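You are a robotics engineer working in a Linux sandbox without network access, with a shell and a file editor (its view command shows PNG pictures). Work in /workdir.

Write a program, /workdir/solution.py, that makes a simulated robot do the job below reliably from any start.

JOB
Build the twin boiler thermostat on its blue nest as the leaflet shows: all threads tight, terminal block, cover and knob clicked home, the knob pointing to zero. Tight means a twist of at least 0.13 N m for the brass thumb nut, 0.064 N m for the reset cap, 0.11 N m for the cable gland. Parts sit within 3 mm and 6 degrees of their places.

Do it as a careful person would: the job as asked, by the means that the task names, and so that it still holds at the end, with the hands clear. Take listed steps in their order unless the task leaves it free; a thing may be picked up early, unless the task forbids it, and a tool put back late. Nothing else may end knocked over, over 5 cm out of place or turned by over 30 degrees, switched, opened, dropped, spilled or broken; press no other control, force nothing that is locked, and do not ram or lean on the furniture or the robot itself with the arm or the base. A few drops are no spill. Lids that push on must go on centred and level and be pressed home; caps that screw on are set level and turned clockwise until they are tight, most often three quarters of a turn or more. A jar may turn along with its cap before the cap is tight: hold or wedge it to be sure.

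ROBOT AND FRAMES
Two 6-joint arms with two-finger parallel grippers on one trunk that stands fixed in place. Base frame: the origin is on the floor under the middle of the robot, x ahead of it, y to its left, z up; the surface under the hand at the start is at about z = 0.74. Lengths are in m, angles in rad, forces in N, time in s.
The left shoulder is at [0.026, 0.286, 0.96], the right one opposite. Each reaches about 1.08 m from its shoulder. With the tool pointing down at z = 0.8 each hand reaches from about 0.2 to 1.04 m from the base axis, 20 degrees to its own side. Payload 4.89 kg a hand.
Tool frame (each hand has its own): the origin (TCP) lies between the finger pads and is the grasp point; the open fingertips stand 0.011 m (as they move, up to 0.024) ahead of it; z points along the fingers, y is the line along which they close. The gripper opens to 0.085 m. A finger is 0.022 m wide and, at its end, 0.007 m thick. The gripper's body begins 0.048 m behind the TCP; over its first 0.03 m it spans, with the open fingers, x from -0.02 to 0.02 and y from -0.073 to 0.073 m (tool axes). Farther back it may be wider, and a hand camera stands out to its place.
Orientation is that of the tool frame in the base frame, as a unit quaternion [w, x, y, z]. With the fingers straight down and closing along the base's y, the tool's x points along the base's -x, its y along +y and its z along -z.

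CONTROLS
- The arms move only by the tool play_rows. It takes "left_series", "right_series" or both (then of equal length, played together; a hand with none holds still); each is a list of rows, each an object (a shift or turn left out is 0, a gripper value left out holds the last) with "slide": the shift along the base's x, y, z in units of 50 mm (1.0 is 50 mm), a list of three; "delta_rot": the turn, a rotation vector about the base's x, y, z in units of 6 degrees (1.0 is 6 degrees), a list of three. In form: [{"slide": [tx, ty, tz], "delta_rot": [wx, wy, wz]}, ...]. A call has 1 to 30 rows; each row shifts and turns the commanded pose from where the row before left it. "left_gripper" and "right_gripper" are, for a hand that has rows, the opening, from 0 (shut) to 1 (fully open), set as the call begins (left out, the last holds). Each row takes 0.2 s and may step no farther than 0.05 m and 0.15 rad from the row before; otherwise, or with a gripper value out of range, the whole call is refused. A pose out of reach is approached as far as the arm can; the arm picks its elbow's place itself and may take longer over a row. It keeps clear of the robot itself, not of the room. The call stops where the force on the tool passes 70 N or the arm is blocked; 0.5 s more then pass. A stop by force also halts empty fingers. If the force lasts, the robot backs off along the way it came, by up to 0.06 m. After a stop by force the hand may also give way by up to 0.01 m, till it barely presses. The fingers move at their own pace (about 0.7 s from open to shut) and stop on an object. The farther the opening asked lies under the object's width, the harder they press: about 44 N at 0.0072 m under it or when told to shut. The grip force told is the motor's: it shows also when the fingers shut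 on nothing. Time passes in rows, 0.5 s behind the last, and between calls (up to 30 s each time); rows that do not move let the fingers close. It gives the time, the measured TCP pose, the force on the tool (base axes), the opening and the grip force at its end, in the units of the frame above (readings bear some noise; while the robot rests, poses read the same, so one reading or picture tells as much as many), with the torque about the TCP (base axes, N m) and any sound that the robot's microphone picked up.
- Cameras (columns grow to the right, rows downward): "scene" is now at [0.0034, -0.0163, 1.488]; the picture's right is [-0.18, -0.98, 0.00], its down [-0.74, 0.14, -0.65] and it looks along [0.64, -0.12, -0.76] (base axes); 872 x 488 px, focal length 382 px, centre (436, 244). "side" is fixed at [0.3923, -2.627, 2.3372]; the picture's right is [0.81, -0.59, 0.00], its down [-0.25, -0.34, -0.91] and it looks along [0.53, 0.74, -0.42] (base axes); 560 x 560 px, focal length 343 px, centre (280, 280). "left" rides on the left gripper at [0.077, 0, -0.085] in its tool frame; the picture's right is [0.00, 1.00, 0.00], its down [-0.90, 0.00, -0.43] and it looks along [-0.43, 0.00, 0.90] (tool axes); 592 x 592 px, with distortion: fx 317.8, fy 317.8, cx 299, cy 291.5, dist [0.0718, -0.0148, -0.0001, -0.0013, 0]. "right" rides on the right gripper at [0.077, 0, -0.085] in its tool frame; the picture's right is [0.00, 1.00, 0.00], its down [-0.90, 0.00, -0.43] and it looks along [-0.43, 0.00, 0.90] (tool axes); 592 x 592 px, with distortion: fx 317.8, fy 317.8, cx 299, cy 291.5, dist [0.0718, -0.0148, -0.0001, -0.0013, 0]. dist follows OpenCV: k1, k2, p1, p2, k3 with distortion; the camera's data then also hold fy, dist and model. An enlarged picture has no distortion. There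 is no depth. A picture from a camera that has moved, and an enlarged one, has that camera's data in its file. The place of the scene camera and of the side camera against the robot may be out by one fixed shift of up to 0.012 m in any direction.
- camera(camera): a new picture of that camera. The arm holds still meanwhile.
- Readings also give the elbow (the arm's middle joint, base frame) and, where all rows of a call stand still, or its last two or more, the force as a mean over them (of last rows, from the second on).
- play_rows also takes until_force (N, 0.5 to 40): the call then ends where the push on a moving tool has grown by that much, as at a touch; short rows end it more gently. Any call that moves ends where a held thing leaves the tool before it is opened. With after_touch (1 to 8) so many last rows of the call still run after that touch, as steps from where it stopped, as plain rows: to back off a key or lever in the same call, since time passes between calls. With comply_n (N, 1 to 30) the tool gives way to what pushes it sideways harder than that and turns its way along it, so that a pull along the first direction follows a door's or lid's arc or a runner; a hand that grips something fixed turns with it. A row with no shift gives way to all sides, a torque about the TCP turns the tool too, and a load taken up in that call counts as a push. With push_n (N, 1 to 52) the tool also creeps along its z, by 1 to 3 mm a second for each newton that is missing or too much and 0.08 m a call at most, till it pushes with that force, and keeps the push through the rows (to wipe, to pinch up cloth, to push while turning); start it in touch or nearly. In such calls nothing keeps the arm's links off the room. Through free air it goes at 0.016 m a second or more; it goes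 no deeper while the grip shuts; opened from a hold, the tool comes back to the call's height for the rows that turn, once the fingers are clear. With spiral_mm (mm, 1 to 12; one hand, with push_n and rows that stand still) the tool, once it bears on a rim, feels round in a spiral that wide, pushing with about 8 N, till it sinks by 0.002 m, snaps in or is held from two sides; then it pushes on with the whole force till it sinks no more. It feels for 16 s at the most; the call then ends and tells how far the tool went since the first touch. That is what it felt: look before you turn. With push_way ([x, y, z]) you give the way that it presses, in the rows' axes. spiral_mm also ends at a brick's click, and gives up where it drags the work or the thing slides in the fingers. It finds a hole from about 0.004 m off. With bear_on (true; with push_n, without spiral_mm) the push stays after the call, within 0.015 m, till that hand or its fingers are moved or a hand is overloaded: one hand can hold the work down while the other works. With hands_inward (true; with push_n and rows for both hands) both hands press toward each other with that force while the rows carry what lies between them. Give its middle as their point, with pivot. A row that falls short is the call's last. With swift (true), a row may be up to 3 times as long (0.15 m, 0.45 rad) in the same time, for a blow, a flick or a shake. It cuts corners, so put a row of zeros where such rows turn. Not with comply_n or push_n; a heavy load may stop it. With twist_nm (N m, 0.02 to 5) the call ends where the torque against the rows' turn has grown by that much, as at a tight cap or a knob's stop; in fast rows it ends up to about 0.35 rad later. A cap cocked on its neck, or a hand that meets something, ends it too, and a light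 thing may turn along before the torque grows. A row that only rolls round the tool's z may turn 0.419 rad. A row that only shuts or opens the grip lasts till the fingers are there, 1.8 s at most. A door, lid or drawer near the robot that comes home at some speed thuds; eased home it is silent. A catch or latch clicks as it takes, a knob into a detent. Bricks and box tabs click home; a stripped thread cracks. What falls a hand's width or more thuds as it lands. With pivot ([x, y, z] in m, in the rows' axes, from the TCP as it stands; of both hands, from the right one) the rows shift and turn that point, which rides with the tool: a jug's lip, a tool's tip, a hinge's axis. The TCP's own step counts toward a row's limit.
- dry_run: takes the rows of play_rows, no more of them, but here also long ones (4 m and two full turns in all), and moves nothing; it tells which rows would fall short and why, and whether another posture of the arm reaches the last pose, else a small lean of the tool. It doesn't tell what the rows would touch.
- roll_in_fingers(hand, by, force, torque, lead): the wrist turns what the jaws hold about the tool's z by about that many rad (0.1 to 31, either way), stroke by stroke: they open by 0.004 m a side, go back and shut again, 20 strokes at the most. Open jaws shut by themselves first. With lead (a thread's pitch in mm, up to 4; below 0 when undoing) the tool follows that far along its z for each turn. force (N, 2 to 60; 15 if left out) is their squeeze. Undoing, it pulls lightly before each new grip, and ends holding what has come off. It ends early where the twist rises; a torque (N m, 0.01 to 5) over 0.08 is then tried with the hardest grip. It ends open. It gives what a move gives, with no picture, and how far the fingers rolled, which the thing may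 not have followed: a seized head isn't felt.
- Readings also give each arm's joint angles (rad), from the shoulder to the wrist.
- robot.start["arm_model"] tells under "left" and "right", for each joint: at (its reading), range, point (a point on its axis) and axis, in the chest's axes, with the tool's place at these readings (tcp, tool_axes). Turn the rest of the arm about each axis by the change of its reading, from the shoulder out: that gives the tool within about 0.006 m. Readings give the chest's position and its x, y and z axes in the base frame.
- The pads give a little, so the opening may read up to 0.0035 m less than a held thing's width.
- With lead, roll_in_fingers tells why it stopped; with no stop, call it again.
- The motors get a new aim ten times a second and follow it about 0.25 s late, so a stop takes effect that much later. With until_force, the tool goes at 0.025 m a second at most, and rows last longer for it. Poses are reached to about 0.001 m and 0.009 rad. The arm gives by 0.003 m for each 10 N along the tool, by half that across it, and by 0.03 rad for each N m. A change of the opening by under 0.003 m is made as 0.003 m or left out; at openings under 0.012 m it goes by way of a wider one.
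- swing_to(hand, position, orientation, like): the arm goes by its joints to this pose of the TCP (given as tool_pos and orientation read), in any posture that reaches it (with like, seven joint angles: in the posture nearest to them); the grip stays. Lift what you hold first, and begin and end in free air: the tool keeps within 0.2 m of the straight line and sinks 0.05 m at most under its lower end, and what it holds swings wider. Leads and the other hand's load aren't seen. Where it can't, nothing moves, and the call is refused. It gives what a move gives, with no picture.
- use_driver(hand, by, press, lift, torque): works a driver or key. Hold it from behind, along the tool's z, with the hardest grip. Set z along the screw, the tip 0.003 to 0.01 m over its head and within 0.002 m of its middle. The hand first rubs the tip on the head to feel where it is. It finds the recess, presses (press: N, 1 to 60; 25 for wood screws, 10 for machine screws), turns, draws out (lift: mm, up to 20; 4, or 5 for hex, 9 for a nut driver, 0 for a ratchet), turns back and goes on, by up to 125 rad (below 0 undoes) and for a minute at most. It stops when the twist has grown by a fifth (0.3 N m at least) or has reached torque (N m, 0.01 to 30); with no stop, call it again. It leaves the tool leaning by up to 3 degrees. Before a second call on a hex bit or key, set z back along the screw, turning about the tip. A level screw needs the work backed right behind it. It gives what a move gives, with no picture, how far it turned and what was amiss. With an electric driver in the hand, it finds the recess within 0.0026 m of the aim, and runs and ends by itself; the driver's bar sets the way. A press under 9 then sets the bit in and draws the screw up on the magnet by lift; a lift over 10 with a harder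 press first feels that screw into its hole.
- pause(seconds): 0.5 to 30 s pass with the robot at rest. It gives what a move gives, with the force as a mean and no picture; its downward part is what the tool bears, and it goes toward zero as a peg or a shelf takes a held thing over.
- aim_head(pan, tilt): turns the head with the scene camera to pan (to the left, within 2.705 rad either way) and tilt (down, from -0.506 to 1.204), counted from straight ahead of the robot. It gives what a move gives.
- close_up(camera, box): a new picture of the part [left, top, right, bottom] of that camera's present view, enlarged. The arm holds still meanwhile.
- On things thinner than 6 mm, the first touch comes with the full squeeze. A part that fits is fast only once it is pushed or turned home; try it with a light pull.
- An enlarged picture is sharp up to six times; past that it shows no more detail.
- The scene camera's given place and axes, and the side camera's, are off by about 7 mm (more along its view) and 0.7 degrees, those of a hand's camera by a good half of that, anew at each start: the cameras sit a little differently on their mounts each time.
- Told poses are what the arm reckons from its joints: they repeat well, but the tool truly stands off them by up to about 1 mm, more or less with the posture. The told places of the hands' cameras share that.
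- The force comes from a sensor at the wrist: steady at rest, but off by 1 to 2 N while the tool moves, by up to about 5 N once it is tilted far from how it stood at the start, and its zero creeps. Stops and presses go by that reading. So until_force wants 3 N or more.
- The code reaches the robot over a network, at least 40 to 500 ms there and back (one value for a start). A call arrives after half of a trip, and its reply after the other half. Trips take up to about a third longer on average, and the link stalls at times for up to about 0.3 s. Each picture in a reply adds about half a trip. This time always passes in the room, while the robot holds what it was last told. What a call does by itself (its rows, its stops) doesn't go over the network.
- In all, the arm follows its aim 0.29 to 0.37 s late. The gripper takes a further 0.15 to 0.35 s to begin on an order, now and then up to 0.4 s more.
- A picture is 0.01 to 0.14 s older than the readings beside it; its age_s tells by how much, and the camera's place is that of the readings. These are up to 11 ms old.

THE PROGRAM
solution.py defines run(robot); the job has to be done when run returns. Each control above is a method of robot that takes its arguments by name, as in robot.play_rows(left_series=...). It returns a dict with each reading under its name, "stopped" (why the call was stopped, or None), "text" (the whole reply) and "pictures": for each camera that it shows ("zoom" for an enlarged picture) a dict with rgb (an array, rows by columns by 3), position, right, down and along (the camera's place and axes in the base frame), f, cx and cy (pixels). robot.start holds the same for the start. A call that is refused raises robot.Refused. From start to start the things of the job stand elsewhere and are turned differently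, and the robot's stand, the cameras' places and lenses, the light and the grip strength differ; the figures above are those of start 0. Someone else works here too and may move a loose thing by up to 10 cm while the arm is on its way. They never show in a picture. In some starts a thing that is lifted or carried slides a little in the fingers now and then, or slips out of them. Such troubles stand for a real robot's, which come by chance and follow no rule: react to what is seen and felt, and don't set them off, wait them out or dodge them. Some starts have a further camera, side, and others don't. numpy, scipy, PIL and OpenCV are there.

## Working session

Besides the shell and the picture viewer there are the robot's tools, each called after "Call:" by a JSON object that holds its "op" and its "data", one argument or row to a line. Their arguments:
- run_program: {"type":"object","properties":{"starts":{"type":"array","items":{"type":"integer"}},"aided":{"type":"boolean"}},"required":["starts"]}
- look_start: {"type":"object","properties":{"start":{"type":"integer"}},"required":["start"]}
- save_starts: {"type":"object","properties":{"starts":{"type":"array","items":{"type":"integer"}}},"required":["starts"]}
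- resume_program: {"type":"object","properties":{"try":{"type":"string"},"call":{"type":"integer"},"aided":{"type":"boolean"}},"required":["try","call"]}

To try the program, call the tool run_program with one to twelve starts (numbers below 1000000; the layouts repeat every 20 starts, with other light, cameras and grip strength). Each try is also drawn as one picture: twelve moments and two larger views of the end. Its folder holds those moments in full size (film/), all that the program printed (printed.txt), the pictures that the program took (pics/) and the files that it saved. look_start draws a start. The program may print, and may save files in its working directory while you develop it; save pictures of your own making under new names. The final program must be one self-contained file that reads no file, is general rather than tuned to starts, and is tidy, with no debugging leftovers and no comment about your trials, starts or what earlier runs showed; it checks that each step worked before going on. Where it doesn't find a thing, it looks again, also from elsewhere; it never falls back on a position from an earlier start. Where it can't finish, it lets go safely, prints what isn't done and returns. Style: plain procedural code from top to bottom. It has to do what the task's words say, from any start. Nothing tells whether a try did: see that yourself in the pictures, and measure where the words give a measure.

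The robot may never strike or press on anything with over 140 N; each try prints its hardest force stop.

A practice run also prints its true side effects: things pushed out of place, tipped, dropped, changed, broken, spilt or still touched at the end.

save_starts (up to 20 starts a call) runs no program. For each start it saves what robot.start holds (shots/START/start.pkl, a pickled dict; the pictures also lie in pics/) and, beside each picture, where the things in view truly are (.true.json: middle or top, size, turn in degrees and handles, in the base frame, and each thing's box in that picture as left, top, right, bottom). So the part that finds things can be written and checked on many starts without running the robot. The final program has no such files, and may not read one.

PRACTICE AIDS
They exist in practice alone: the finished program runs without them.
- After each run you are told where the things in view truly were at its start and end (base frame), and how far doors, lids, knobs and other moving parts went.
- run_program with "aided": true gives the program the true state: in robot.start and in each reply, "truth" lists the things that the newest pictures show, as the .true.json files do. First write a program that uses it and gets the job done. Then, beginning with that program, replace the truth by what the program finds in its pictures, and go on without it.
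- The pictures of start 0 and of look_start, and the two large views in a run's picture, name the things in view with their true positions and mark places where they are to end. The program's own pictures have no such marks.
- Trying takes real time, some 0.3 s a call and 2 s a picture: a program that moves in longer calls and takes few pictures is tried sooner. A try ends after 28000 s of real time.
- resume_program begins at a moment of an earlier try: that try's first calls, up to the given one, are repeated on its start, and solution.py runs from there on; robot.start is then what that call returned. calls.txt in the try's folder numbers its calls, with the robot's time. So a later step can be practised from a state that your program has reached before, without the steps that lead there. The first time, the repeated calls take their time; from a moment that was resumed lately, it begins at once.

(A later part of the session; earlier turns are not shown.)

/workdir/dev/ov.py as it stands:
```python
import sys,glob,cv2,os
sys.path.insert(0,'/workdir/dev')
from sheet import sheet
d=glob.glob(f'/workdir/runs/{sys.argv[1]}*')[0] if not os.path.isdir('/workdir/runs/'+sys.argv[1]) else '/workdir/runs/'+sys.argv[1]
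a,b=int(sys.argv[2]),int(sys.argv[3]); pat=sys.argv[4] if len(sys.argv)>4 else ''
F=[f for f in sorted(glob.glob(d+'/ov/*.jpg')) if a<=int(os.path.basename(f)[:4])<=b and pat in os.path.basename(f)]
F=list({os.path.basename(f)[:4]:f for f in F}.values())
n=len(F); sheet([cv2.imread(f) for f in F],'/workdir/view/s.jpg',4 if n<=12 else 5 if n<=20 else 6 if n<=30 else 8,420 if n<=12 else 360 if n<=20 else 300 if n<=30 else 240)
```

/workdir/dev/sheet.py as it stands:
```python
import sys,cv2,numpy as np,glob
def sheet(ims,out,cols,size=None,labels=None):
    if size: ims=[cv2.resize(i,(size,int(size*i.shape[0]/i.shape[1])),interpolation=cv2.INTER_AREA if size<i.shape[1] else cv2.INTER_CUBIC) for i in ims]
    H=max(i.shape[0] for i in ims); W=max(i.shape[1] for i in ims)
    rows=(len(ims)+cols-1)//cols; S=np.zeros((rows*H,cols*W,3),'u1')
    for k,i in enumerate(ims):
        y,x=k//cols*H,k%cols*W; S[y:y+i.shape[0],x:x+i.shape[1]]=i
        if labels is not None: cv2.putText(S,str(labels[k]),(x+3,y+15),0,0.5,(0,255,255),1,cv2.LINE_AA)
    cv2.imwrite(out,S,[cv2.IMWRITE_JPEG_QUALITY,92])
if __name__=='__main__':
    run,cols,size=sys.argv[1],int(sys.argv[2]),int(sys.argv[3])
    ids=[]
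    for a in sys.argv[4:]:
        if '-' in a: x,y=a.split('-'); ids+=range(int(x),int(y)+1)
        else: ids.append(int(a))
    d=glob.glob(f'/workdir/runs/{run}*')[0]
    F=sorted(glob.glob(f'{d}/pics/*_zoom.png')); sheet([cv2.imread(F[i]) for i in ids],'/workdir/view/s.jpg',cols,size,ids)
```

```bash
cd /workdir; sed -n 1,110p runs/024_start86/printed.txt | cut -c1-170 | head -120
```

```text
calibrate left 13 0.63 [-0.05  0.05] [-2.82  2.65 -3.27] [-0.5   0.05 -0.02]
calibrate right 15 0.65 [-0.03  0.03] [-1.39  2.01  1.46] [-0.06  0.31 -0.27]
      search sensor 10s e0.46 c0.51 [-174.   -8.   11.] up[0.97 0.12 0.22]
[51 t80 r260] surveyed True missing [] rss 251 nest [0.62 0.05 0.74] -90.0
  [51 t80 r264] pin [-116.   27.   10.] up[-0.   -0.02  1.  ] left w12 z14.3 1>0 way1.0 to pin cups 4s
  [73 t141 r313] chassis [-389.  126.   34.] up[ 0.02 -0.    1.  ] left w42 z6.5 1>0 way1.0 to SEAT 2s
      insert chassis True h[0.5] off[-0.2 -0.2] calls1
  [94 t168 r349] sensor [-263. -140.   16.] up[1.   0.04 0.07] left w36 z73.3 26>60 way1.0 to rack 6s
  [115 t202 r382] sensor [-270.   80.   44.] up[0. 0. 1.] left w36 z67.1 0>0 way1.0 to SEAT 2s
      insert sensor True h[0.24] off[ 0.34 -0.54] calls1
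  [136 t234 r422] sensor [-174.   -8.   11.] up[0.97 0.12 0.22] left w36 z72.1 32>45 way1.0 to rack 7s
  [157 t268 r457] sensor [-270.   79.   44.] up[-0.  0.  1.] left w36 z67.1 0>0 way1.0 to SEAT 1s
      insert sensor True h[-0.11] off[-0.73  0.07] calls1
  [178 t299 r491] deck [-107. -127.   15.] up[-0.01  0.    1.  ] left w48 z3.5 0>0 way1.0 to SEAT 1s
      insert deck True h[0.03] off[ 0.58 -0.42] calls1
  [199 t326 r526] deck [-454. -127.   15.] up[-0.    0.01  1.  ] left w48 z3.5 1>0 way1.0 to SEAT 0s
    [208 t341 r541] TAKE FAILED deck held
    [208 t341 r541] SET ASIDE deck gap37.7
    [211 t346 r544] LOOK FOR deck [-452. -127.   85.] up[ 0. -0.  1.] tumbled
      search deck 2s e0.65 c0.63 [-448. -123.   16.] up[-0.    0.01  1.  ]
      search deck anyhow 3s e0.65 c0.63 [-448. -123.   16.] up[-0.    0.01  1.  ]
    [219 t359 r562] -> [-448. -123.   16.] up[-0.  0.  1.]
  [219 t359 r562] deck [-448. -123.   16.] up[-0.  0.  1.] left w48 z2.0 0>0 way1.0 to SEAT 0s
    [228 t378 r579] TAKE FAILED deck held
    [228 t378 r579] SET ASIDE deck gap37.7
    [231 t383 r582] LOOK FOR deck [-446. -123.   86.] up[0. 0. 1.] tumbled
      search deck 1s e0.68 c0.65 [-447. -122.   15.] up[-0.  0.  1.]
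      search deck anyhow 3s e0.68 c0.65 [-447. -122.   15.] up[-0.  0.  1.]
    [239 t397 r598] -> [-447. -122.   16.] up[-0.  0.  1.]
  [239 t397 r599] deck [-447. -122.   16.] up[-0.  0.  1.] left w48 z2.0 0>0 way1.0 to SEAT 1s
      in hand deck True scores [] pads[0.06 0.01 2.62] r[-0.    0.06 -0.01] n1006 gap48.0
      insert deck True h[0.27] off[0.17 0.47] calls1
  [260 t432 r639] pin [-385.  -74.   22.] up[0. 0. 1.] left w12 z16.3 0>0 way1.0 to SEAT 1s
      insert pin True h[-1.6] off[-0.1  -0.55] calls1
  [281 t460 r673] pin [-241.   -6.   10.] up[0.   0.01 1.  ] left w12 z15.3 0>0 way1.0 to SEAT 1s
      insert pin True h[0.25] off[ 0.64 -0.45] calls1
  [302 t488 r704] blade [-296.   -8.    4.] up[ 0.   -0.01  1.  ] left w17 z2.7 1>0 way1.0 to SEAT 1s
      insert blade True h[-0.01] off[-0.65  0.2 ] calls1
  [323 t517 r749] blade [-221.   53.    4.] up[0.01 0.01 1.  ] left w44 z8.9 31>30 way0.9 to [-190.  -30.    4.] up[0. 0. 1.] 12s
  [342 t550 r779] blade [-190.  -30.    4.] up[-0.  0.  1.] left w17 z2.7 0>0 way1.0 to SEAT 1s
      insert blade True h[0.32] off[ 0.21 -0.3 ] calls1
  [363 t580 r814] spring [439. -40.   7.] up[-0.01 -0.01  1.  ] right w10 z8.8 1>0 way1.0 to SEAT 1s
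      insert spring True h[0.56] off[0.07 0.03] calls1
  [385 t612 r853] spring [142. -14.   7.] up[-0.  0.  1.] right w10 z8.8 0>0 way1.0 to SEAT 1s
      insert spring True h[0.35] off[-0.56 -0.01] calls1
  [406 t638 r888] terminal [298. 240.   8.] up[ 0.01 -0.01  1.  ] right w40 z6.6 1>0 way1.0 to SEAT 1s
      insert terminal True h[1.25] off[0.42 0.36] calls1
  [428 t672 r937] bridge [ 101. -126.   19.] up[-0. -0.  1.] right w31 z2.8 0>0 way1.0 to SEAT 4s
      travel failed right bring 1 calls stopped in row 7 (right hand): the held thing left the tool; the commanded pose is now the measured one
    [438 t690 r952] PUT FAILED bridge held
    [438 t690 r952] SET ASIDE bridge gap0.0
    [441 t694 r956] LOOK FOR bridge [ -9. -52. 173.] up[ 0. -0.  1.] tumbled
      search bridge 2s e0.64 c0.86 [ 14. -54.  24.] up[-0.04  0.2   0.98]
      search bridge anyhow 8s e0.64 c0.85 [ 14. -54.  24.] up[-0.04  0.2   0.98]
    [447 t708 r977] -> [ 14. -54.  24.] up[-0.04  0.2   0.98]
  [447 t708 r989] bridge [ 14. -54.  24.] up[-0.04  0.2   0.98] right w54 z15.0 18>7 way1.0 to [ 130. -130.   18.] up[0. 0. 1.] 12s
      in hand bridge True scores [] pads[ 0.35 -0.08  0.24] r[ 0.48  4.6  -0.73] n1370 gap54.0
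  [466 t754 r1035] bridge [ 130. -130.   19.] up[-0. -0.  1.] right w31 z2.8 0>0 way1.0 to SEAT 1s
    [478 t771 r1053] PUT FAILED bridge held
    [478 t771 r1053] SET ASIDE bridge gap30.8
  [489 t786 r1070] bridge [ 130. -131.   19.] up[-0. -0.  1.] right w31 z2.8 0>0 way1.0 to SEAT 1s
    [501 t800 r1086] PUT FAILED bridge held
    [501 t800 r1086] SET ASIDE bridge gap30.8
  [512 t815 r1104] bridge [ 129. -130.   19.] up[-0. -0.  1.] right w31 z2.8 0>0 way1.0 to SEAT 1s
    [524 t829 r1121] PUT FAILED bridge held
    [524 t829 r1121] SET ASIDE bridge gap30.8
  [535 t843 r1137] bridge [ 129. -130.   19.] up[-0. -0.  1.] right w31 z2.8 0>0 way1.0 to SEAT 1s
      travel failed right bring 1 calls stopped in row 7 (right hand): the held thing left the tool; the commanded pose is now the measured one
    [545 t857 r1150] PUT FAILED bridge held
    [545 t857 r1150] SET ASIDE bridge gap0.0
    [548 t861 r1153] LOOK FOR bridge [-12. -50. 175.] up[-0.  0.  1.] tumbled
      search bridge 1s e0.58 c0.90 [-24. -86.  18.] up[-0. -0.  1.]
      search bridge anyhow 6s e0.58 c0.90 [-24. -86.  18.] up[-0. -0.  1.]
    [554 t874 r1172] -> [-24. -86.  18.] up[-0. -0.  1.]
  [554 t874 r1181] bridge [-24. -86.  18.] up[-0. -0.  1.] right w54 z15.0 0>0 way1.0 to [ 130. -130.   18.] up[0. 0. 1.] 10s
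  [573 t919 r1220] bridge [ 130. -130.   19.] up[-0. -0.  1.] right w31 z2.8 0>0 way1.0 to SEAT 1s
    [582 t933 r1232] TAKE FAILED bridge held
    [582 t933 r1232] SET ASIDE bridge gap0.0
    [585 t938 r1235] LOOK FOR bridge [ 131. -129.   89.] up[-0.01 -0.    1.  ] tumbled
      search bridge 1s e0.59 c0.85 [ 132. -127.   18.] up[-0. -0.  1.]
      search bridge anyhow 5s e0.59 c0.85 [ 132. -127.   18.] up[-0. -0.  1.]
    [591 t949 r1252] -> [ 132. -127.   19.] up[-0. -0.  1.]
  [591 t949 r1253] bridge [ 132. -127.   19.] up[-0. -0.  1.] right w31 z2.8 0>0 way1.0 to SEAT 1s
    [603 t972 r1275] PUT FAILED bridge held
    [603 t972 r1275] SET ASIDE bridge gap31.2
  [614 t987 r1293] bridge [ 130. -130.   19.] up[-0. -0.  1.] right w31 z2.8 0>0 way1.0 to SEAT 1s
    [626 t1001 r1311] PUT FAILED bridge held
    [626 t1001 r1311] SET ASIDE bridge gap30.8
  [637 t1016 r1329] bridge [ 130. -129.   19.] up[-0. -0.  1.] right w31 z2.8 0>0 way1.0 to SEAT 1s
      travel failed right bring 1 calls stopped in row 6 (right hand): the held thing left the tool; the commanded pose is now the measured one
    [647 t1030 r1342] PUT FAILED bridge held
    [647 t1030 r1342] SET ASIDE bridge gap0.0
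    [650 t1035 r1345] LOOK FOR bridge [ 13. -63. 159.] up[-0. -0.  1.] tumbled
      search bridge 2s e0.61 c0.88 [ 49. -57.  18.] up[-0.    0.01  1.  ]
      search bridge anyhow 9s e0.61 c0.88 [ 49. -57.  18.] up[-0.    0.01  1.  ]
    [656 t1048 r1368] -> [ 49. -57.  19.] up[-0.  0.  1.]
  [656 t1048 r1382] bridge [ 49. -57.  19.] up[-0.  0.  1.] right w54 z15.0 7>7 way1.0 to [ 130. -130.   18.] up[0. 0. 1.] 14s
      in hand bridge True scores [] pads[ 0.31 -0.1   2.16] r[-0.4   0.05  1.11] n1276 gap54.0
  [675 t1101 r1424] bridge [ 130. -131.   19.] up[-0. -0.  1.] right w31 z2.8 0>0 way1.0 to SEAT 1s
    [687 t1118 r1442] PUT FAILED bridge held
    [687 t1118 r1442] SET ASIDE bridge gap30.8
  [698 t1132 r1459] bridge [ 130. -130.   19.] up[-0. -0.  1.] right w31 z2.8 0>0 way1.0 to SEAT 1s
    [710 t1145 r1475] PUT FAILED bridge held
    [710 t1145 r1475] SET ASIDE bridge gap30.8
  [721 t1160 r1492] bridge [ 130. -130.   18.] up[-0. -0.  1.] right w31 z2.8 0>0 way1.0 to SEAT 1s
      in hand bridge True scores [] pads[ 0.04 -0.01  1.26] r[ 0.05 -0.3  -0.05] n1089 gap30.8
    [733 t1173 r1508] PUT FAILED bridge held
    [733 t1173 r1508] SET ASIDE bridge gap30.8
  [744 t1189 r1526] bridge [ 129. -130.   19.] up[-0. -0.  1.] right w31 z2.8 0>0 way1.0 to SEAT 1s
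    [756 t1203 r1542] PUT FAILED bridge held
```

View /workdir/runs/024_start86/film.png

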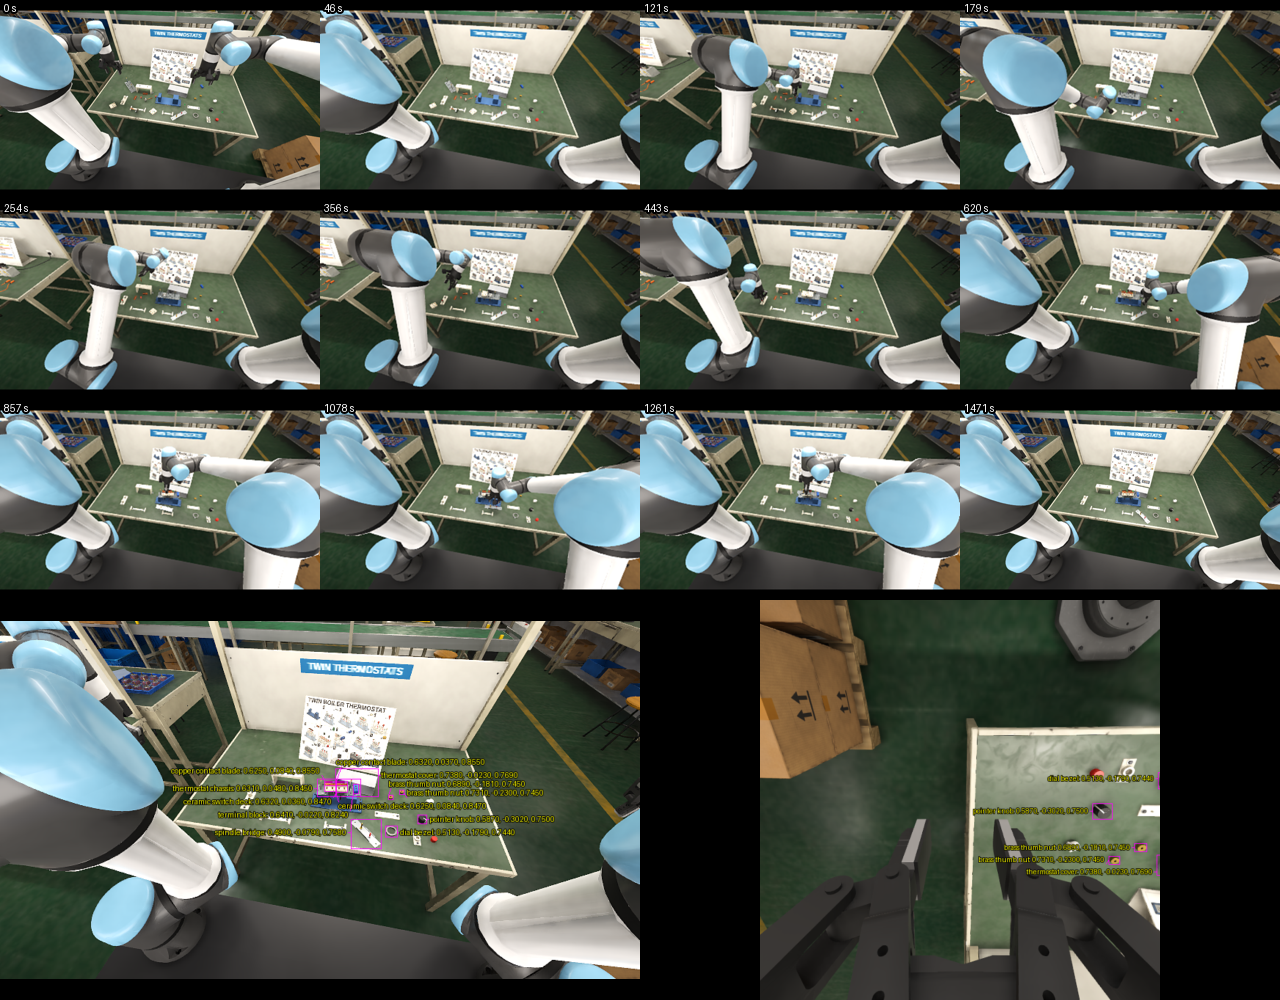

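```bash
cd /workdir; grep -nE "^    #(42[0-9]|43[0-9]|44[01]) |group|fit terminal" runs/024_start86/log.txt | awk -F: '$1>0' | sed -n '/#420/,/#441/p' | cut -c1-230 | head -40; grep -E "group v" runs/024_start86/log.txt | tail -32 | head -14; python3 dev/ov.py 024_start86 420 480 2>&1 | tail -2
```

```text
867:    #420 662.4 play_rows {'right_series': 4, 'until_force': 6.0} -> [ 71.73  -0.44 113.46] F[-0.5  1.3 -0.2] Tz0.010 gap40.0 g38 e[-0.45  1.81  0.06][0.02 0.18 0.14] 
869:      group v1 d[ 0.02 -0.   -0.05] r[ 0.03  0.1  -0.01] s0.83
870:      group v1 d[ 0.02 -0.01 -0.19] r[ 0.02  7.47 -0.02] s0.79
871:      group v1 d[0.02 0.   0.05] r[ 0.04 -5.32 -0.03] s0.81
872:      group v1 d[-0.04 -0.02 -0.39] r[-0.02  2.39  0.03] s0.54
875:      group v2 d[ 0.7  -0.6   0.02] r[ 0.01  0.   -0.47] s0.59
876:    #423 664.3 play_rows {'right_series': 1} -> [ 71.12   0.13 113.99] F[-0.3  1.1  0.2] Tz0.000 gap40.0 g37 e[-0.61  2.2   0.52][-0.12  0.23  0.24] 
877:    #424 665.9 play_rows {'right_series': 5, 'until_force': 8} -> [ 71.12   0.53 106.79] F[-0.7  1.2  1.8] Tz0.010 gap40.0 g38 e[-0.38  2.59  8.77][-0.19 -0.13  0.35]! {'stopped': 'stopped in row 5 (right hand): the force on t
879:    #425 668.6 play_rows {'right_series': 10, 'push_n': 35} -> [ 71.42   0.43 105.69] F[-8.3 -3.5 34.3] Tz0.030 gap40.0 g38 e[-0.1 -0.3 -1.1][ 0.08 -0.08  0.16]! {'heard': 'snap'}
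881:    #426 670.8 play_rows {'right_series': 1, 'right_gripper': 0.541} -> [ 71.42   0.43 105.69] F[-0.6  1.3  0.2] Tz0.010 gap46.1 g0 e[0. 0. 0.][-0.08  0.08 -0.  ] 
882:    #427 672.2 play_rows {'right_series': 4} -> [ 71.42   0.63 159.59] F[ 0.   1.7 -0.2] Tz-0.010 gap46.1 g0 e[  0.48  -0.35 -16.1 ][-0.08  0.08 -0.  ]! 
885:      fit terminal v1 d[0.31 0.08 0.01] r[-1.4   0.11  0.34] s0.90
889:    #429 678.3 play_rows {'right_series': 7, 'right_gripper': 0.438} -> [ 100.28 -126.06  100.97] F[1.3 1.3 0.2] Tz0.010 gap37.9 g0 e[-0.52  0.51 -0.33][-0.16 -0.09 -0.32] 
893:    #431 679.5 play_rows {'right_series': 1} -> [ 100.73 -125.58   76.72] F[0.3 1.2 0.8] Tz0.010 gap37.9 g0 e[-0.85  0.33  0.19][-0.24  0.16 -0.62] 
894:    #432 681.8 play_rows {'right_series': 8, 'until_force': 6.0} -> [ 100.63 -124.88   40.92] F[-0.9  1.1 -0.2] Tz0.000 gap37.7 g0 e[-0.41  0.24 -0.1 ][-0.42  0.21 -0.41] 
898:    #434 683.6 play_rows {'right_series': 4, 'until_force': 6.0} -> [ 100.12 -125.46   26.5 ] F[0.  1.9 0.4] Tz0.010 gap37.9 g0 e[-0.52  0.82  0.19][-0.03  0.1  -0.15] 
899:    #435 685.2 play_rows {'right_series': 1, 'right_gripper': 0.0} -> [ 100.12 -125.66   26.5 ] F[-0.6  1.6 -0.2] Tz0.050 gap31.2 g38 e[-0.72  0.82  0.19][-0.08 -0.   -0.15] 
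902:    #437 687.6 play_rows {'right_series': 7} -> [  99.98 -125.13   95.78] F[ 0.3  1.  -1.2] Tz-0.020 gap31.2 g38 e[-0.62  0.72 -0.11][-0.03  0.1  -0.15] 
903:    #438 689.8 play_rows {'right_series': 7} -> [-10.15 -52.17 180.68] F[-0.2  1.3  0.1] Tz-0.020 gap0.0 g31 e[-2.26 -2.41 -1.76][-0.19  0.39  0.6 ]! {'stopped': 'stopped in row 7 (right hand): the held thing left the tool; th
907:    #439 690.7 play_rows {'right_series': 1, 'right_gripper': 0.0} -> [ -9.95 -52.07 180.58] F[-0.2  1.3  0.2] Tz-0.010 gap0.0 g31 e[ 0.1 -0.2 -0.1][ 0.16 -0.16  0.08] 
908:    #440 692.2 play_rows {'right_series': 1, 'right_gripper': 0.438} -> [ -9.95 -52.07 180.58] F[0.  0.9 0.1] Tz-0.010 gap36.8 g0 e[ 0.1 -0.2 -0.1][ 0.16 -0.16  0.08] 
909:    #441 694.3 play_rows {'right_series': 7} -> [-10.35 -52.67 250.58] F[-0.2  1.3 -0.2] Tz-0.010 gap36.8 g0 e[-0.22 -0.15 -0.1 ][0.16 0.   0.08] 
      group v1 d[-0.03 -0.    0.06] r[0.04 1.23 0.01] s0.66
      group v1 d[-0.01 -0.01  0.94] r[0.06 0.5  0.01] s0.66
      group v1 d[-0.06 -0.    0.04] r[ 0.02 -0.21  0.02] s0.68
      group v1 d[-0.02  0.02 -0.85] r[ 0.04 -1.16 -0.11] s0.54
      group v1 d[-0.09 -0.   -0.85] r[-0.01  1.94  0.03] s0.67
      group v1 d[-0.05 -0.01  0.91] r[ 0.05 -0.91  0.01] s0.67
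      group v1 d[ 0.05  0.01 -0.26] r[-0.04 -0.01 -0.02] s0.66
      group v1 d[ 0.05 -0.    0.56] r[-0.02 -0.67 -0.04] s0.66
      group v1 d[ 0.07 -0.    0.6 ] r[-0.01  0.73 -0.03] s0.66
      group v1 d[ 0.07 -0.    1.43] r[-0.02  0.06 -0.04] s0.66
      group v1 d[ 0.18 -0.45  0.01] r[-0.    0.   -0.15] s0.18
      group v1 d[ 0.03  0.01 -0.07] r[-0.02 -0.18  0.03] s0.71
      group v1 d[0.03 0.02 0.82] r[-0.03 -0.9   0.02] s0.71
      group v1 d[0.05 0.02 0.84] r[-0.03  0.57  0.02] s0.71
```

```bash
cd /workdir; cat src/40_arm.py
```

```text
# ---------------------------------------------------------------- the arms

SIDE, OTHER = {'left': 1, 'right': -1}, {'left': 'right', 'right': 'left'}
UPPER_ARM, FOREARM, WRIST_OFFSET, WRIST_DROP, TOOL_LENGTH = 0.425, 0.392, 0.134, 0.1, 0.242
ARM_RADIUS, FULL_GAP = 0.06, 85.0
DOWN = np.diag([-1.0, 1.0, -1.0])
CAMERA_MOUNT = frame(turn([0, -np.radians(25.5), 0]) @ turn([0, 0, np.pi / 2]), (0.077, 0, -0.085))
MOUNT_ERROR = {'scene': np.eye(4), 'left': np.eye(4), 'right': np.eye(4)}

cell = SimpleNamespace(robot=None, reading={}, sounds=[], doubts=[], table=0.74, nest=None, fixtures={}, walls=[], parts=[],
                       held=None, working='right', looks=0,
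                       drift={hand: np.zeros(3) for hand in SIDE}, offset={hand: np.zeros(3) for hand in SIDE},
                       bend={hand: np.zeros(2) for hand in SIDE})


def arm_base(hand):
    return np.array([0.06, 0.42 * SIDE[hand], 0.96])


def dot(a, b):
    return np.sum(a * b, axis=-1)


def posture(hand, tools):
    """For a stack of tool poses: joint angles, whether the arm gets there, and balls that cover its forearm and wrist."""
    side, x, z = SIDE[hand], tools[:, :3, 0], tools[:, :3, 2]
    wrist = tools[:, :3, 3] - TOOL_LENGTH * z - arm_base(hand)
    reach = np.hypot(wrist[:, 0], wrist[:, 1])
    pan = np.arctan2(wrist[:, 1], wrist[:, 0]) + side * np.arcsin(np.minimum(WRIST_OFFSET / reach, 1))
    out = np.column_stack([np.cos(pan), np.sin(pan), 0 * pan])
    across = np.cross(UP, out)
    drop = unit(np.cross(z, across))
    knuckle = wrist - WRIST_DROP * drop
    bend = (dot(knuckle, out) ** 2 + knuckle[:, 2] ** 2 - UPPER_ARM ** 2 - FOREARM ** 2) / (2 * UPPER_ARM * FOREARM)
    elbow = np.arccos(np.clip(bend, -1, 1))
    lift = np.arctan2(dot(knuckle, out), knuckle[:, 2]) - np.arctan2(FOREARM * np.sin(elbow), UPPER_ARM + FOREARM * np.cos(elbow))
    pitch, lean = np.arctan2(-drop[:, 2], dot(drop, out)), np.arcsin(np.clip(dot(z, across), -1, 1))
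    roll = np.arctan2(dot(np.cross(-drop, x), z), -dot(drop, x))
    forearm = out * np.sin(lift + elbow)[:, None] + UP * np.cos(lift + elbow)[:, None]
    balls = [wrist + k * z for k in (-0.01, 0.04, 0.08)] + [knuckle + k * side * across for k in (0, 0.06, 0.135)] \
        + [knuckle + 0.127 * side * across - k * forearm for k in (0.08, 0.16, 0.24)] + [(wrist + knuckle) / 2]
    balls = np.stack(balls, axis=1) + arm_base(hand)
    able = (bend < 0.975) & (elbow < 2.76) & (reach > 0.25) & (np.abs(roll) < 2.9) & (np.abs(pitch) < 1.35) \
        & (-1.15 < side * lean) & (side * lean < 0.95)
    for place, room in ((arm_base(OTHER[hand]), 0.32), (np.zeros(3), 0.19)):
        able &= np.linalg.norm((balls - place)[..., :2], axis=2).min(axis=1) > room
    return np.column_stack([pan, lift, elbow, pitch, lean, roll]), able, balls


def tool_axes(joints):
    """The tool's orientations for a stack of joint angles."""
    angles = np.column_stack([joints[:, 0], joints[:, 3], joints[:, 4], -joints[:, 5]])
    return (Rotation.from_euler('ZYX', angles[:, :3]) * Rotation.from_euler('z', angles[:, 3:])).as_matrix() @ DOWN


def bent(hand, pose, errors):
    """Where the tool truly is at this told pose, if the two joints that lean and pitch it are off by these angles."""
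    across, wrist = turn(UP * posture(hand, pose[None])[0][0, 0])[:, 1], apply(pose, -TOOL_LENGTH * UP)
    swing = turn(errors[0] * unit(np.cross(pose[:3, 2], across)) + errors[1] * across)
    return frame(swing @ pose[:3, :3], wrist + swing @ (pose[:3, 3] - wrist))


def fingertip(gap):
    """How far the fingertips stand ahead of the tool's origin at this opening (mm)."""
    return np.sqrt(57.15 ** 2 - (gap / 2 - 6) ** 2) - 32.95


def gripper_boxes(gap, closed=None):
    """Boxes (x0, x1, y0, y1, z0, z1 in mm) over one half of the gripper, as it closes from gap to closed."""
    closed = gap if closed is None else closed
    inner, outer, tip = closed / 2, gap / 2, max(fingertip(gap), fingertip(closed))
    return np.array([[-11, 11, inner, outer + 7.5, tip - 40, tip],
                     [-8, 8, inner + 7, outer + 14, tip - 40, tip - 5.5],
                     [-15, 15, max(inner - 2, 0), outer + 23, tip - 54, tip - 36],
                     [-19.5, 19.5, max(inner - 12, 0), min(outer + 38, 74), -60, tip - 44],
                     [-15, 15, 20, min(outer + 54, 75), -60, tip - 56],
                     [-20, 20, 0, 75, -102, -48],
                     [-38, 38, 0, 38, -150, -98],
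                     [-58, -35, 0, 22, -120, -82],
                     [30, 66, 0, 12, -140, -100],
                     [64, 99, 0, 17, -122, -84]])


@lru_cache(maxsize=None)
def gripper_shape(gap, count=None):
    return shape(16, *[box(x0, x1, *sorted((s * y0, s * y1)), z0, z1, 'dark')
                       for x0, x1, y0, y1, z0, z1 in gripper_boxes(gap)[:count] for s in (-1, 1)])


def order(name, **arguments):
    """One call to the robot; its readings and sounds are kept."""
    reply = getattr(cell.robot, name)(**arguments)
    cell.reading.update(reply)
    cell.sounds.append(str(reply.get('heard', '')))
    return reply


def tool(hand):
    """The tool's pose, brought in line with the place last told for its camera."""
    w, x, y, z = cell.reading[hand + '_orientation']
    told = frame(Rotation.from_quat([x, y, z, w]).as_matrix(), cell.reading[hand + '_tool_pos'])
    return shifted(bent(hand, told, cell.bend[hand]), cell.drift[hand])


def finger_gap(hand):
    return cell.reading[hand + '_finger_gap'] / MM


def play(hand, poses, gap=None, **options):
    """Take the tool through these poses, one to a row. Tells whether it got to the last."""
    poses = [tool(hand)] + list(poses)
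    rows = [{'slide': ((b[:3, 3] - a[:3, 3]) / 0.05).tolist(),
             'delta_rot': (np.degrees(rotvec(b[:3, :3] @ a[:3, :3].T)) / 6).tolist()} for a, b in zip(poses, poses[1:])]
    if gap is not None:
        options[hand + '_gripper'] = float(np.clip(gap / FULL_GAP, 0, 1))
    for first in range(0, len(rows), 30):
        stopped = order('play_rows', **{hand + '_series': rows[first:first + 30]}, **options)['stopped']
        error = inverse(poses[min(first + 30, len(rows))]) @ tool(hand)
        if stopped or np.linalg.norm(error[:3, 3]) > 5 * MM or np.linalg.norm(rotvec(error[:3, :3])) > 0.06:
            return False
    return True


def line(start, goal, step=0.045):
    shift, swing = goal[:3, 3] - start[:3, 3], rotvec(goal[:3, :3] @ start[:3, :3].T)
    count = int(max(np.linalg.norm(shift) / step, np.linalg.norm(swing) / 0.14)) + 1
    return [frame(turn(swing * k) @ start[:3, :3], start[:3, 3] + shift * k) for k in np.arange(1, count + 1) / count]


def move(hand, goal, step=0.045, gap=None, **options):
    return play(hand, line(tool(hand), goal, step), gap, **options)


def set_gap(hand, gap):
    return play(hand, [tool(hand)], gap)


# ---------------------------------------------------------------- travelling over the bench

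GRID, GRID_CORNER, GRID_SIZE = 0.005, np.array([-0.2, -1.4]), np.array([400, 560])
LOWEST_FLIGHT, FLIGHT_MARGIN = 0.075, 0.02


def obstacles(*ignored):
    """Everything known to stand on the bench, as (model, pose) pairs."""
    loose = [(part.kind.model, part.pose) for part in cell.parts
             if part.pose is not None and part is not cell.held and not any(part is other for other in ignored)]
    return list(cell.fixtures.values()) + cell.walls + loose


@lru_cache(maxsize=None)
def room_shape(reach, height):
    return shape(12, box(-reach, reach, -reach, reach, 0, height, 'bench'))


def flight_maps():
    """Height maps of what the hand has to stay above: the obstacles, and wherever a large part that is lost may have got to."""
    things = obstacles()
    for part in cell.parts:
        model = part.kind.model
        if part.pose is None and part.last is not None and model.radius > 0.05:
            height = min(apply(part.last, model.corners)[:, 2].max() - cell.table, 2 * model.radius)
            things.append((room_shape(100 + round(model.radius / MM), round(height / MM)),
                           frame(pos=(*apply(part.last, model.middle)[:2], cell.table))))
    return skylines(things, FLIGHT_MARGIN)


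def grid_index(points):
    index = np.clip(((points[..., :2] - GRID_CORNER) / GRID).astype(int), 0, GRID_SIZE - 1)
    return index[..., 0], index[..., 1]


def widened(heights, width):
    size = 2 * round(width / GRID) + 1
    return cv2.dilate(heights, cv2.getStructuringElement(cv2.MORPH_ELLIPSE, (size, size)))


def skylines(things, margin):
    """Height maps of these things: one widened by the margin for the hand, one rounded off as well for the arm's balls."""
    heights, radius = np.full(GRID_SIZE, cell.table, np.float32), margin + ARM_RADIUS
    for model, pose in things:
        points = apply(pose, model.cloud)
        np.maximum.at(heights, grid_index(points), points[:, 2])
    rounded = [widened(heights, wide * radius) - low * radius for wide, low in ((0.6, 0), (0.8, 0.2), (0.92, 0.4), (1, 0.6))]
    return widened(heights, margin), np.max(rounded, axis=0)


def hand_points(hand, gap):
    """Points over the gripper and what it holds, in the tool's frame."""
    points = gripper_shape(round(gap)).cloud
    if cell.held is not None and cell.held.hand == hand:
        cloud = cell.held.kind.model.cloud
        points = np.concatenate([points, apply(cell.held.in_hand, cloud[::len(cloud) // 300 + 1])])
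    return points


def lift_needed(hand, poses, points, maps):
    """How far each pose has to rise to clear the height maps."""
    balls = posture(hand, poses)[2]
    world = points @ poses[:, :3, :3].transpose(0, 2, 1) + poses[:, None, :3, 3]
    for_hand = np.maximum(maps[0][grid_index(world)] + FLIGHT_MARGIN, cell.table + LOWEST_FLIGHT) - world[..., 2]
    for_arm = maps[1][grid_index(balls)] + FLIGHT_MARGIN + ARM_RADIUS - balls[..., 2]
    return np.maximum(np.maximum(for_hand.max(axis=1), for_arm.max(axis=1)), 0)


def clear_pose(hand, pose, way, gap, least=0.03, maps=None):
    """The nearest pose along way at which the hand is above everything, or None if the arm doesn't get there."""
    poses = np.array([shifted(pose, way * k) for k in np.arange(least, 0.3, 0.005)])
    good = np.flatnonzero((lift_needed(hand, poses, hand_points(hand, gap), maps or flight_maps()) == 0) & posture(hand, poses)[1])
    return poses[good[0]] if len(good) else None


def sweep(hand, start, goal):
    """Poses close together along a straight line, with the wrist's joints turning evenly."""
    first, last = posture(hand, np.array([start, goal]))[0]
    count = int(max(np.linalg.norm(goal[:3, 3] - start[:3, 3]) / 0.012, np.abs(last - first)[[0, 3, 4, 5]].sum() / 0.04)) + 2
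    share = np.linspace(0, 1, count)[:, None]
    poses = np.tile(np.eye(4), (count, 1, 1))
    poses[:, :3, :3] = tool_axes(first + share * (last - first))
    poses[:, :3, 3] = start[:3, 3] + share * (goal[:3, 3] - start[:3, 3])
    return poses


def arch(heights):
    """The lowest profile over these heights that has no dip."""
    return np.minimum(np.maximum.accumulate(heights), np.maximum.accumulate(heights[::-1])[::-1])


def in_rows(poses, step):
    """Thin dense poses out to rows that gather speed and slow down again."""
    turns = np.einsum('nij,nij->n', poses[1:, :3, :3], poses[:-1, :3, :3])
    effort = np.maximum(np.linalg.norm(np.diff(poses[:, :3, 3], axis=0), axis=1) / step,
                        np.arccos(np.clip((turns - 1) / 2, -1, 1)) / 0.14)
    done = np.concatenate([[0], np.cumsum(effort + 1e-9)])
    steps = np.ones(int(done[-1]) + 2)
    steps[[0, -1]] = 0.5
    rows = []
    for place in np.interp(np.cumsum(steps) / steps.sum() * done[-1], done, np.arange(len(poses))):
        index = min(int(place), len(poses) - 2)
        a, b, share = poses[index], poses[index + 1], place - index
        rows.append(frame(turn(share * rotvec(b[:3, :3] @ a[:3, :3].T)) @ a[:3, :3], a[:3, 3] + share * (b[:3, 3] - a[:3, 3])))
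    return rows


def route(hand, start, goal, gap):
    """Rows up from start, over everything on the bench, and down to goal; None if there is no way."""
    maps, points = flight_maps(), hand_points(hand, gap)
    middle = (start[:3, 3] + goal[:3, 3]) / 2
    nearer = middle - 0.15 * unit((middle - arm_base(hand)) * [1, 1, 0])
    detours = ([], [frame(start[:3, :3], goal[:3, 3])], [frame(goal[:3, :3], start[:3, 3])],
               [frame(start[:3, :3], nearer), frame(goal[:3, :3], nearer)])
    ways = []
    for detour in detours:
        stops = [start, *detour, goal]
        poses = np.concatenate([sweep(hand, a, b) for a, b in zip(stops, stops[1:])])
        poses[:, 2, 3] = arch(poses[:, 2, 3] + lift_needed(hand, poses, points, maps))
        joints, able, _ = posture(hand, poses)
        if (able | (joints[:, 2] > 0.03) & (joints[:, 2] < 2.8) & (np.abs(joints[:, 5]) < 3)).all():
            rows = in_rows(np.concatenate([[start], poses, [goal]]), 0.046)
            stretched = joints[:, 2].min() < 0.15
            ways.append((len(rows) + 60 * poses[:, 2, 3].max() + 100 * stretched, rows))
            if not stretched and poses[:, 2, 3].max() < max(start[2, 3], goal[2, 3], cell.table + 0.15) + 0.03:
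                break
    return min(ways, key=lambda way: way[0])[1] if ways else None


def park_pose(hand):
    return frame(DOWN, (0.42, 0.62 * SIDE[hand], 1.1))


def travel(hand, goal, gap=None):
    """Bring a hand to goal through free air, with the other hand out of its way. Tells whether it got there."""
    if cell.working not in (None, hand):
        idle, cell.working = cell.working, None
        if not travel(idle, park_pose(idle)) and not travel(idle, park_pose(idle)):
            return False
    cell.working = hand
    for _ in range(3):
        rows = route(hand, tool(hand), goal, max(finger_gap(hand), gap or 0))
        if rows is None or play(hand, rows, gap):
            return rows is not None
        if cell.reading['stopped'] or 'would meet' not in cell.reading['text']:
            break
        away = unit((tool(hand)[:3, 3] - arm_base(OTHER[hand])) * [1, 1, 0])
        move(hand, shifted(tool(hand), 0.06 * away + 0.04 * UP), 0.01, until_force=6)
    return False


# ---------------------------------------------------------------- taking pictures


def hand_picture(hand, column, row, half):
    """An enlarged picture of the hand camera's view around this pixel."""
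    half = np.clip(half, 49.5, 296)
    column, row = np.clip([column, row], half, 592 - half)
    reply = order('close_up', camera=hand, box=[float(v) for v in (column - half, row - half, column + half, row + half)])
    view = make_view(reply['pictures']['zoom'], hand)
    view.tool = shifted(bent(hand, view.told @ inverse(CAMERA_MOUNT), cell.bend[hand]), cell.offset[hand])
    view.told = view.tool @ CAMERA_MOUNT
    cell.drift[hand] = cell.drift[hand] + view.tool[:3, 3] - tool(hand)[:3, 3]
    view.blockers = [(gripper_shape(round(finger_gap(hand)), 6), view.tool)]
    if cell.held is not None and cell.held.hand == hand:
        view.blockers.append((cell.held.kind.model, view.tool @ cell.held.in_hand))
    return view


def picture_of(hand, points, margin):
    """An enlarged picture that holds these points and a margin around them."""
    local = apply(inverse(tool(hand) @ CAMERA_MOUNT @ MOUNT_ERROR[hand]), points)
    depth = np.maximum(local[:, 2:], 0.02)
    slopes = np.clip(local[:, :2] / depth, -1, 1)
    uv = (299, 291.5) + 317.8 * slopes * (1 + 0.065 * np.sum(slopes ** 2, axis=1, keepdims=True))
    low, high = (uv - 317.8 * margin / depth).min(axis=0), (uv + 317.8 * margin / depth).max(axis=0)
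    return hand_picture(hand, *(low + high) / 2, (high - low).max() / 2)


def viewpoint(hand, target, distance, heading, slant):
    """The tool pose whose camera sees target from that distance, looking along heading, slant away from straight down."""
    sight = turn([0, 0, heading]) @ [np.sin(slant), 0, -np.cos(slant)]
    right = turn([0, 0, heading]) @ [0, -1, 0]
    axes = np.column_stack([right, np.cross(sight, right), sight]) @ turn([-0.26, 0, 0])
    return frame(axes, target - distance * sight) @ inverse(CAMERA_MOUNT)


def good_viewpoint(hand, target, distance, heading, slant):
    """The first of some viewpoints near the one asked for that the arm gets to without touching anything."""
    changes = [(1, 0, 0, 0), (1, 0, -0.17, 0), (1.15, 0, -0.17, 0), (1, 0.45, -0.1, 0), (1, -0.45, -0.1, 0), (0.88, 0, -0.17, 0),
               (1, 0, -0.17, 0.08), (1, 0.45, -0.1, 0.08), (1, -0.45, -0.1, 0.08), (1.3, 0, -0.3, 0)]
    home = unit((arm_base(hand) - target) * [1, 1, 0])
    poses = np.array([viewpoint(hand, target + nearer * home, distance * scale, heading + swing, slant + tip)
                      for scale, swing, tip, nearer in changes])
    clear = lift_needed(hand, poses, hand_points(hand, FULL_GAP), flight_maps()) == 0
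    good = np.flatnonzero(posture(hand, poses)[1] & clear)
    return poses[good[0]] if len(good) else None
```

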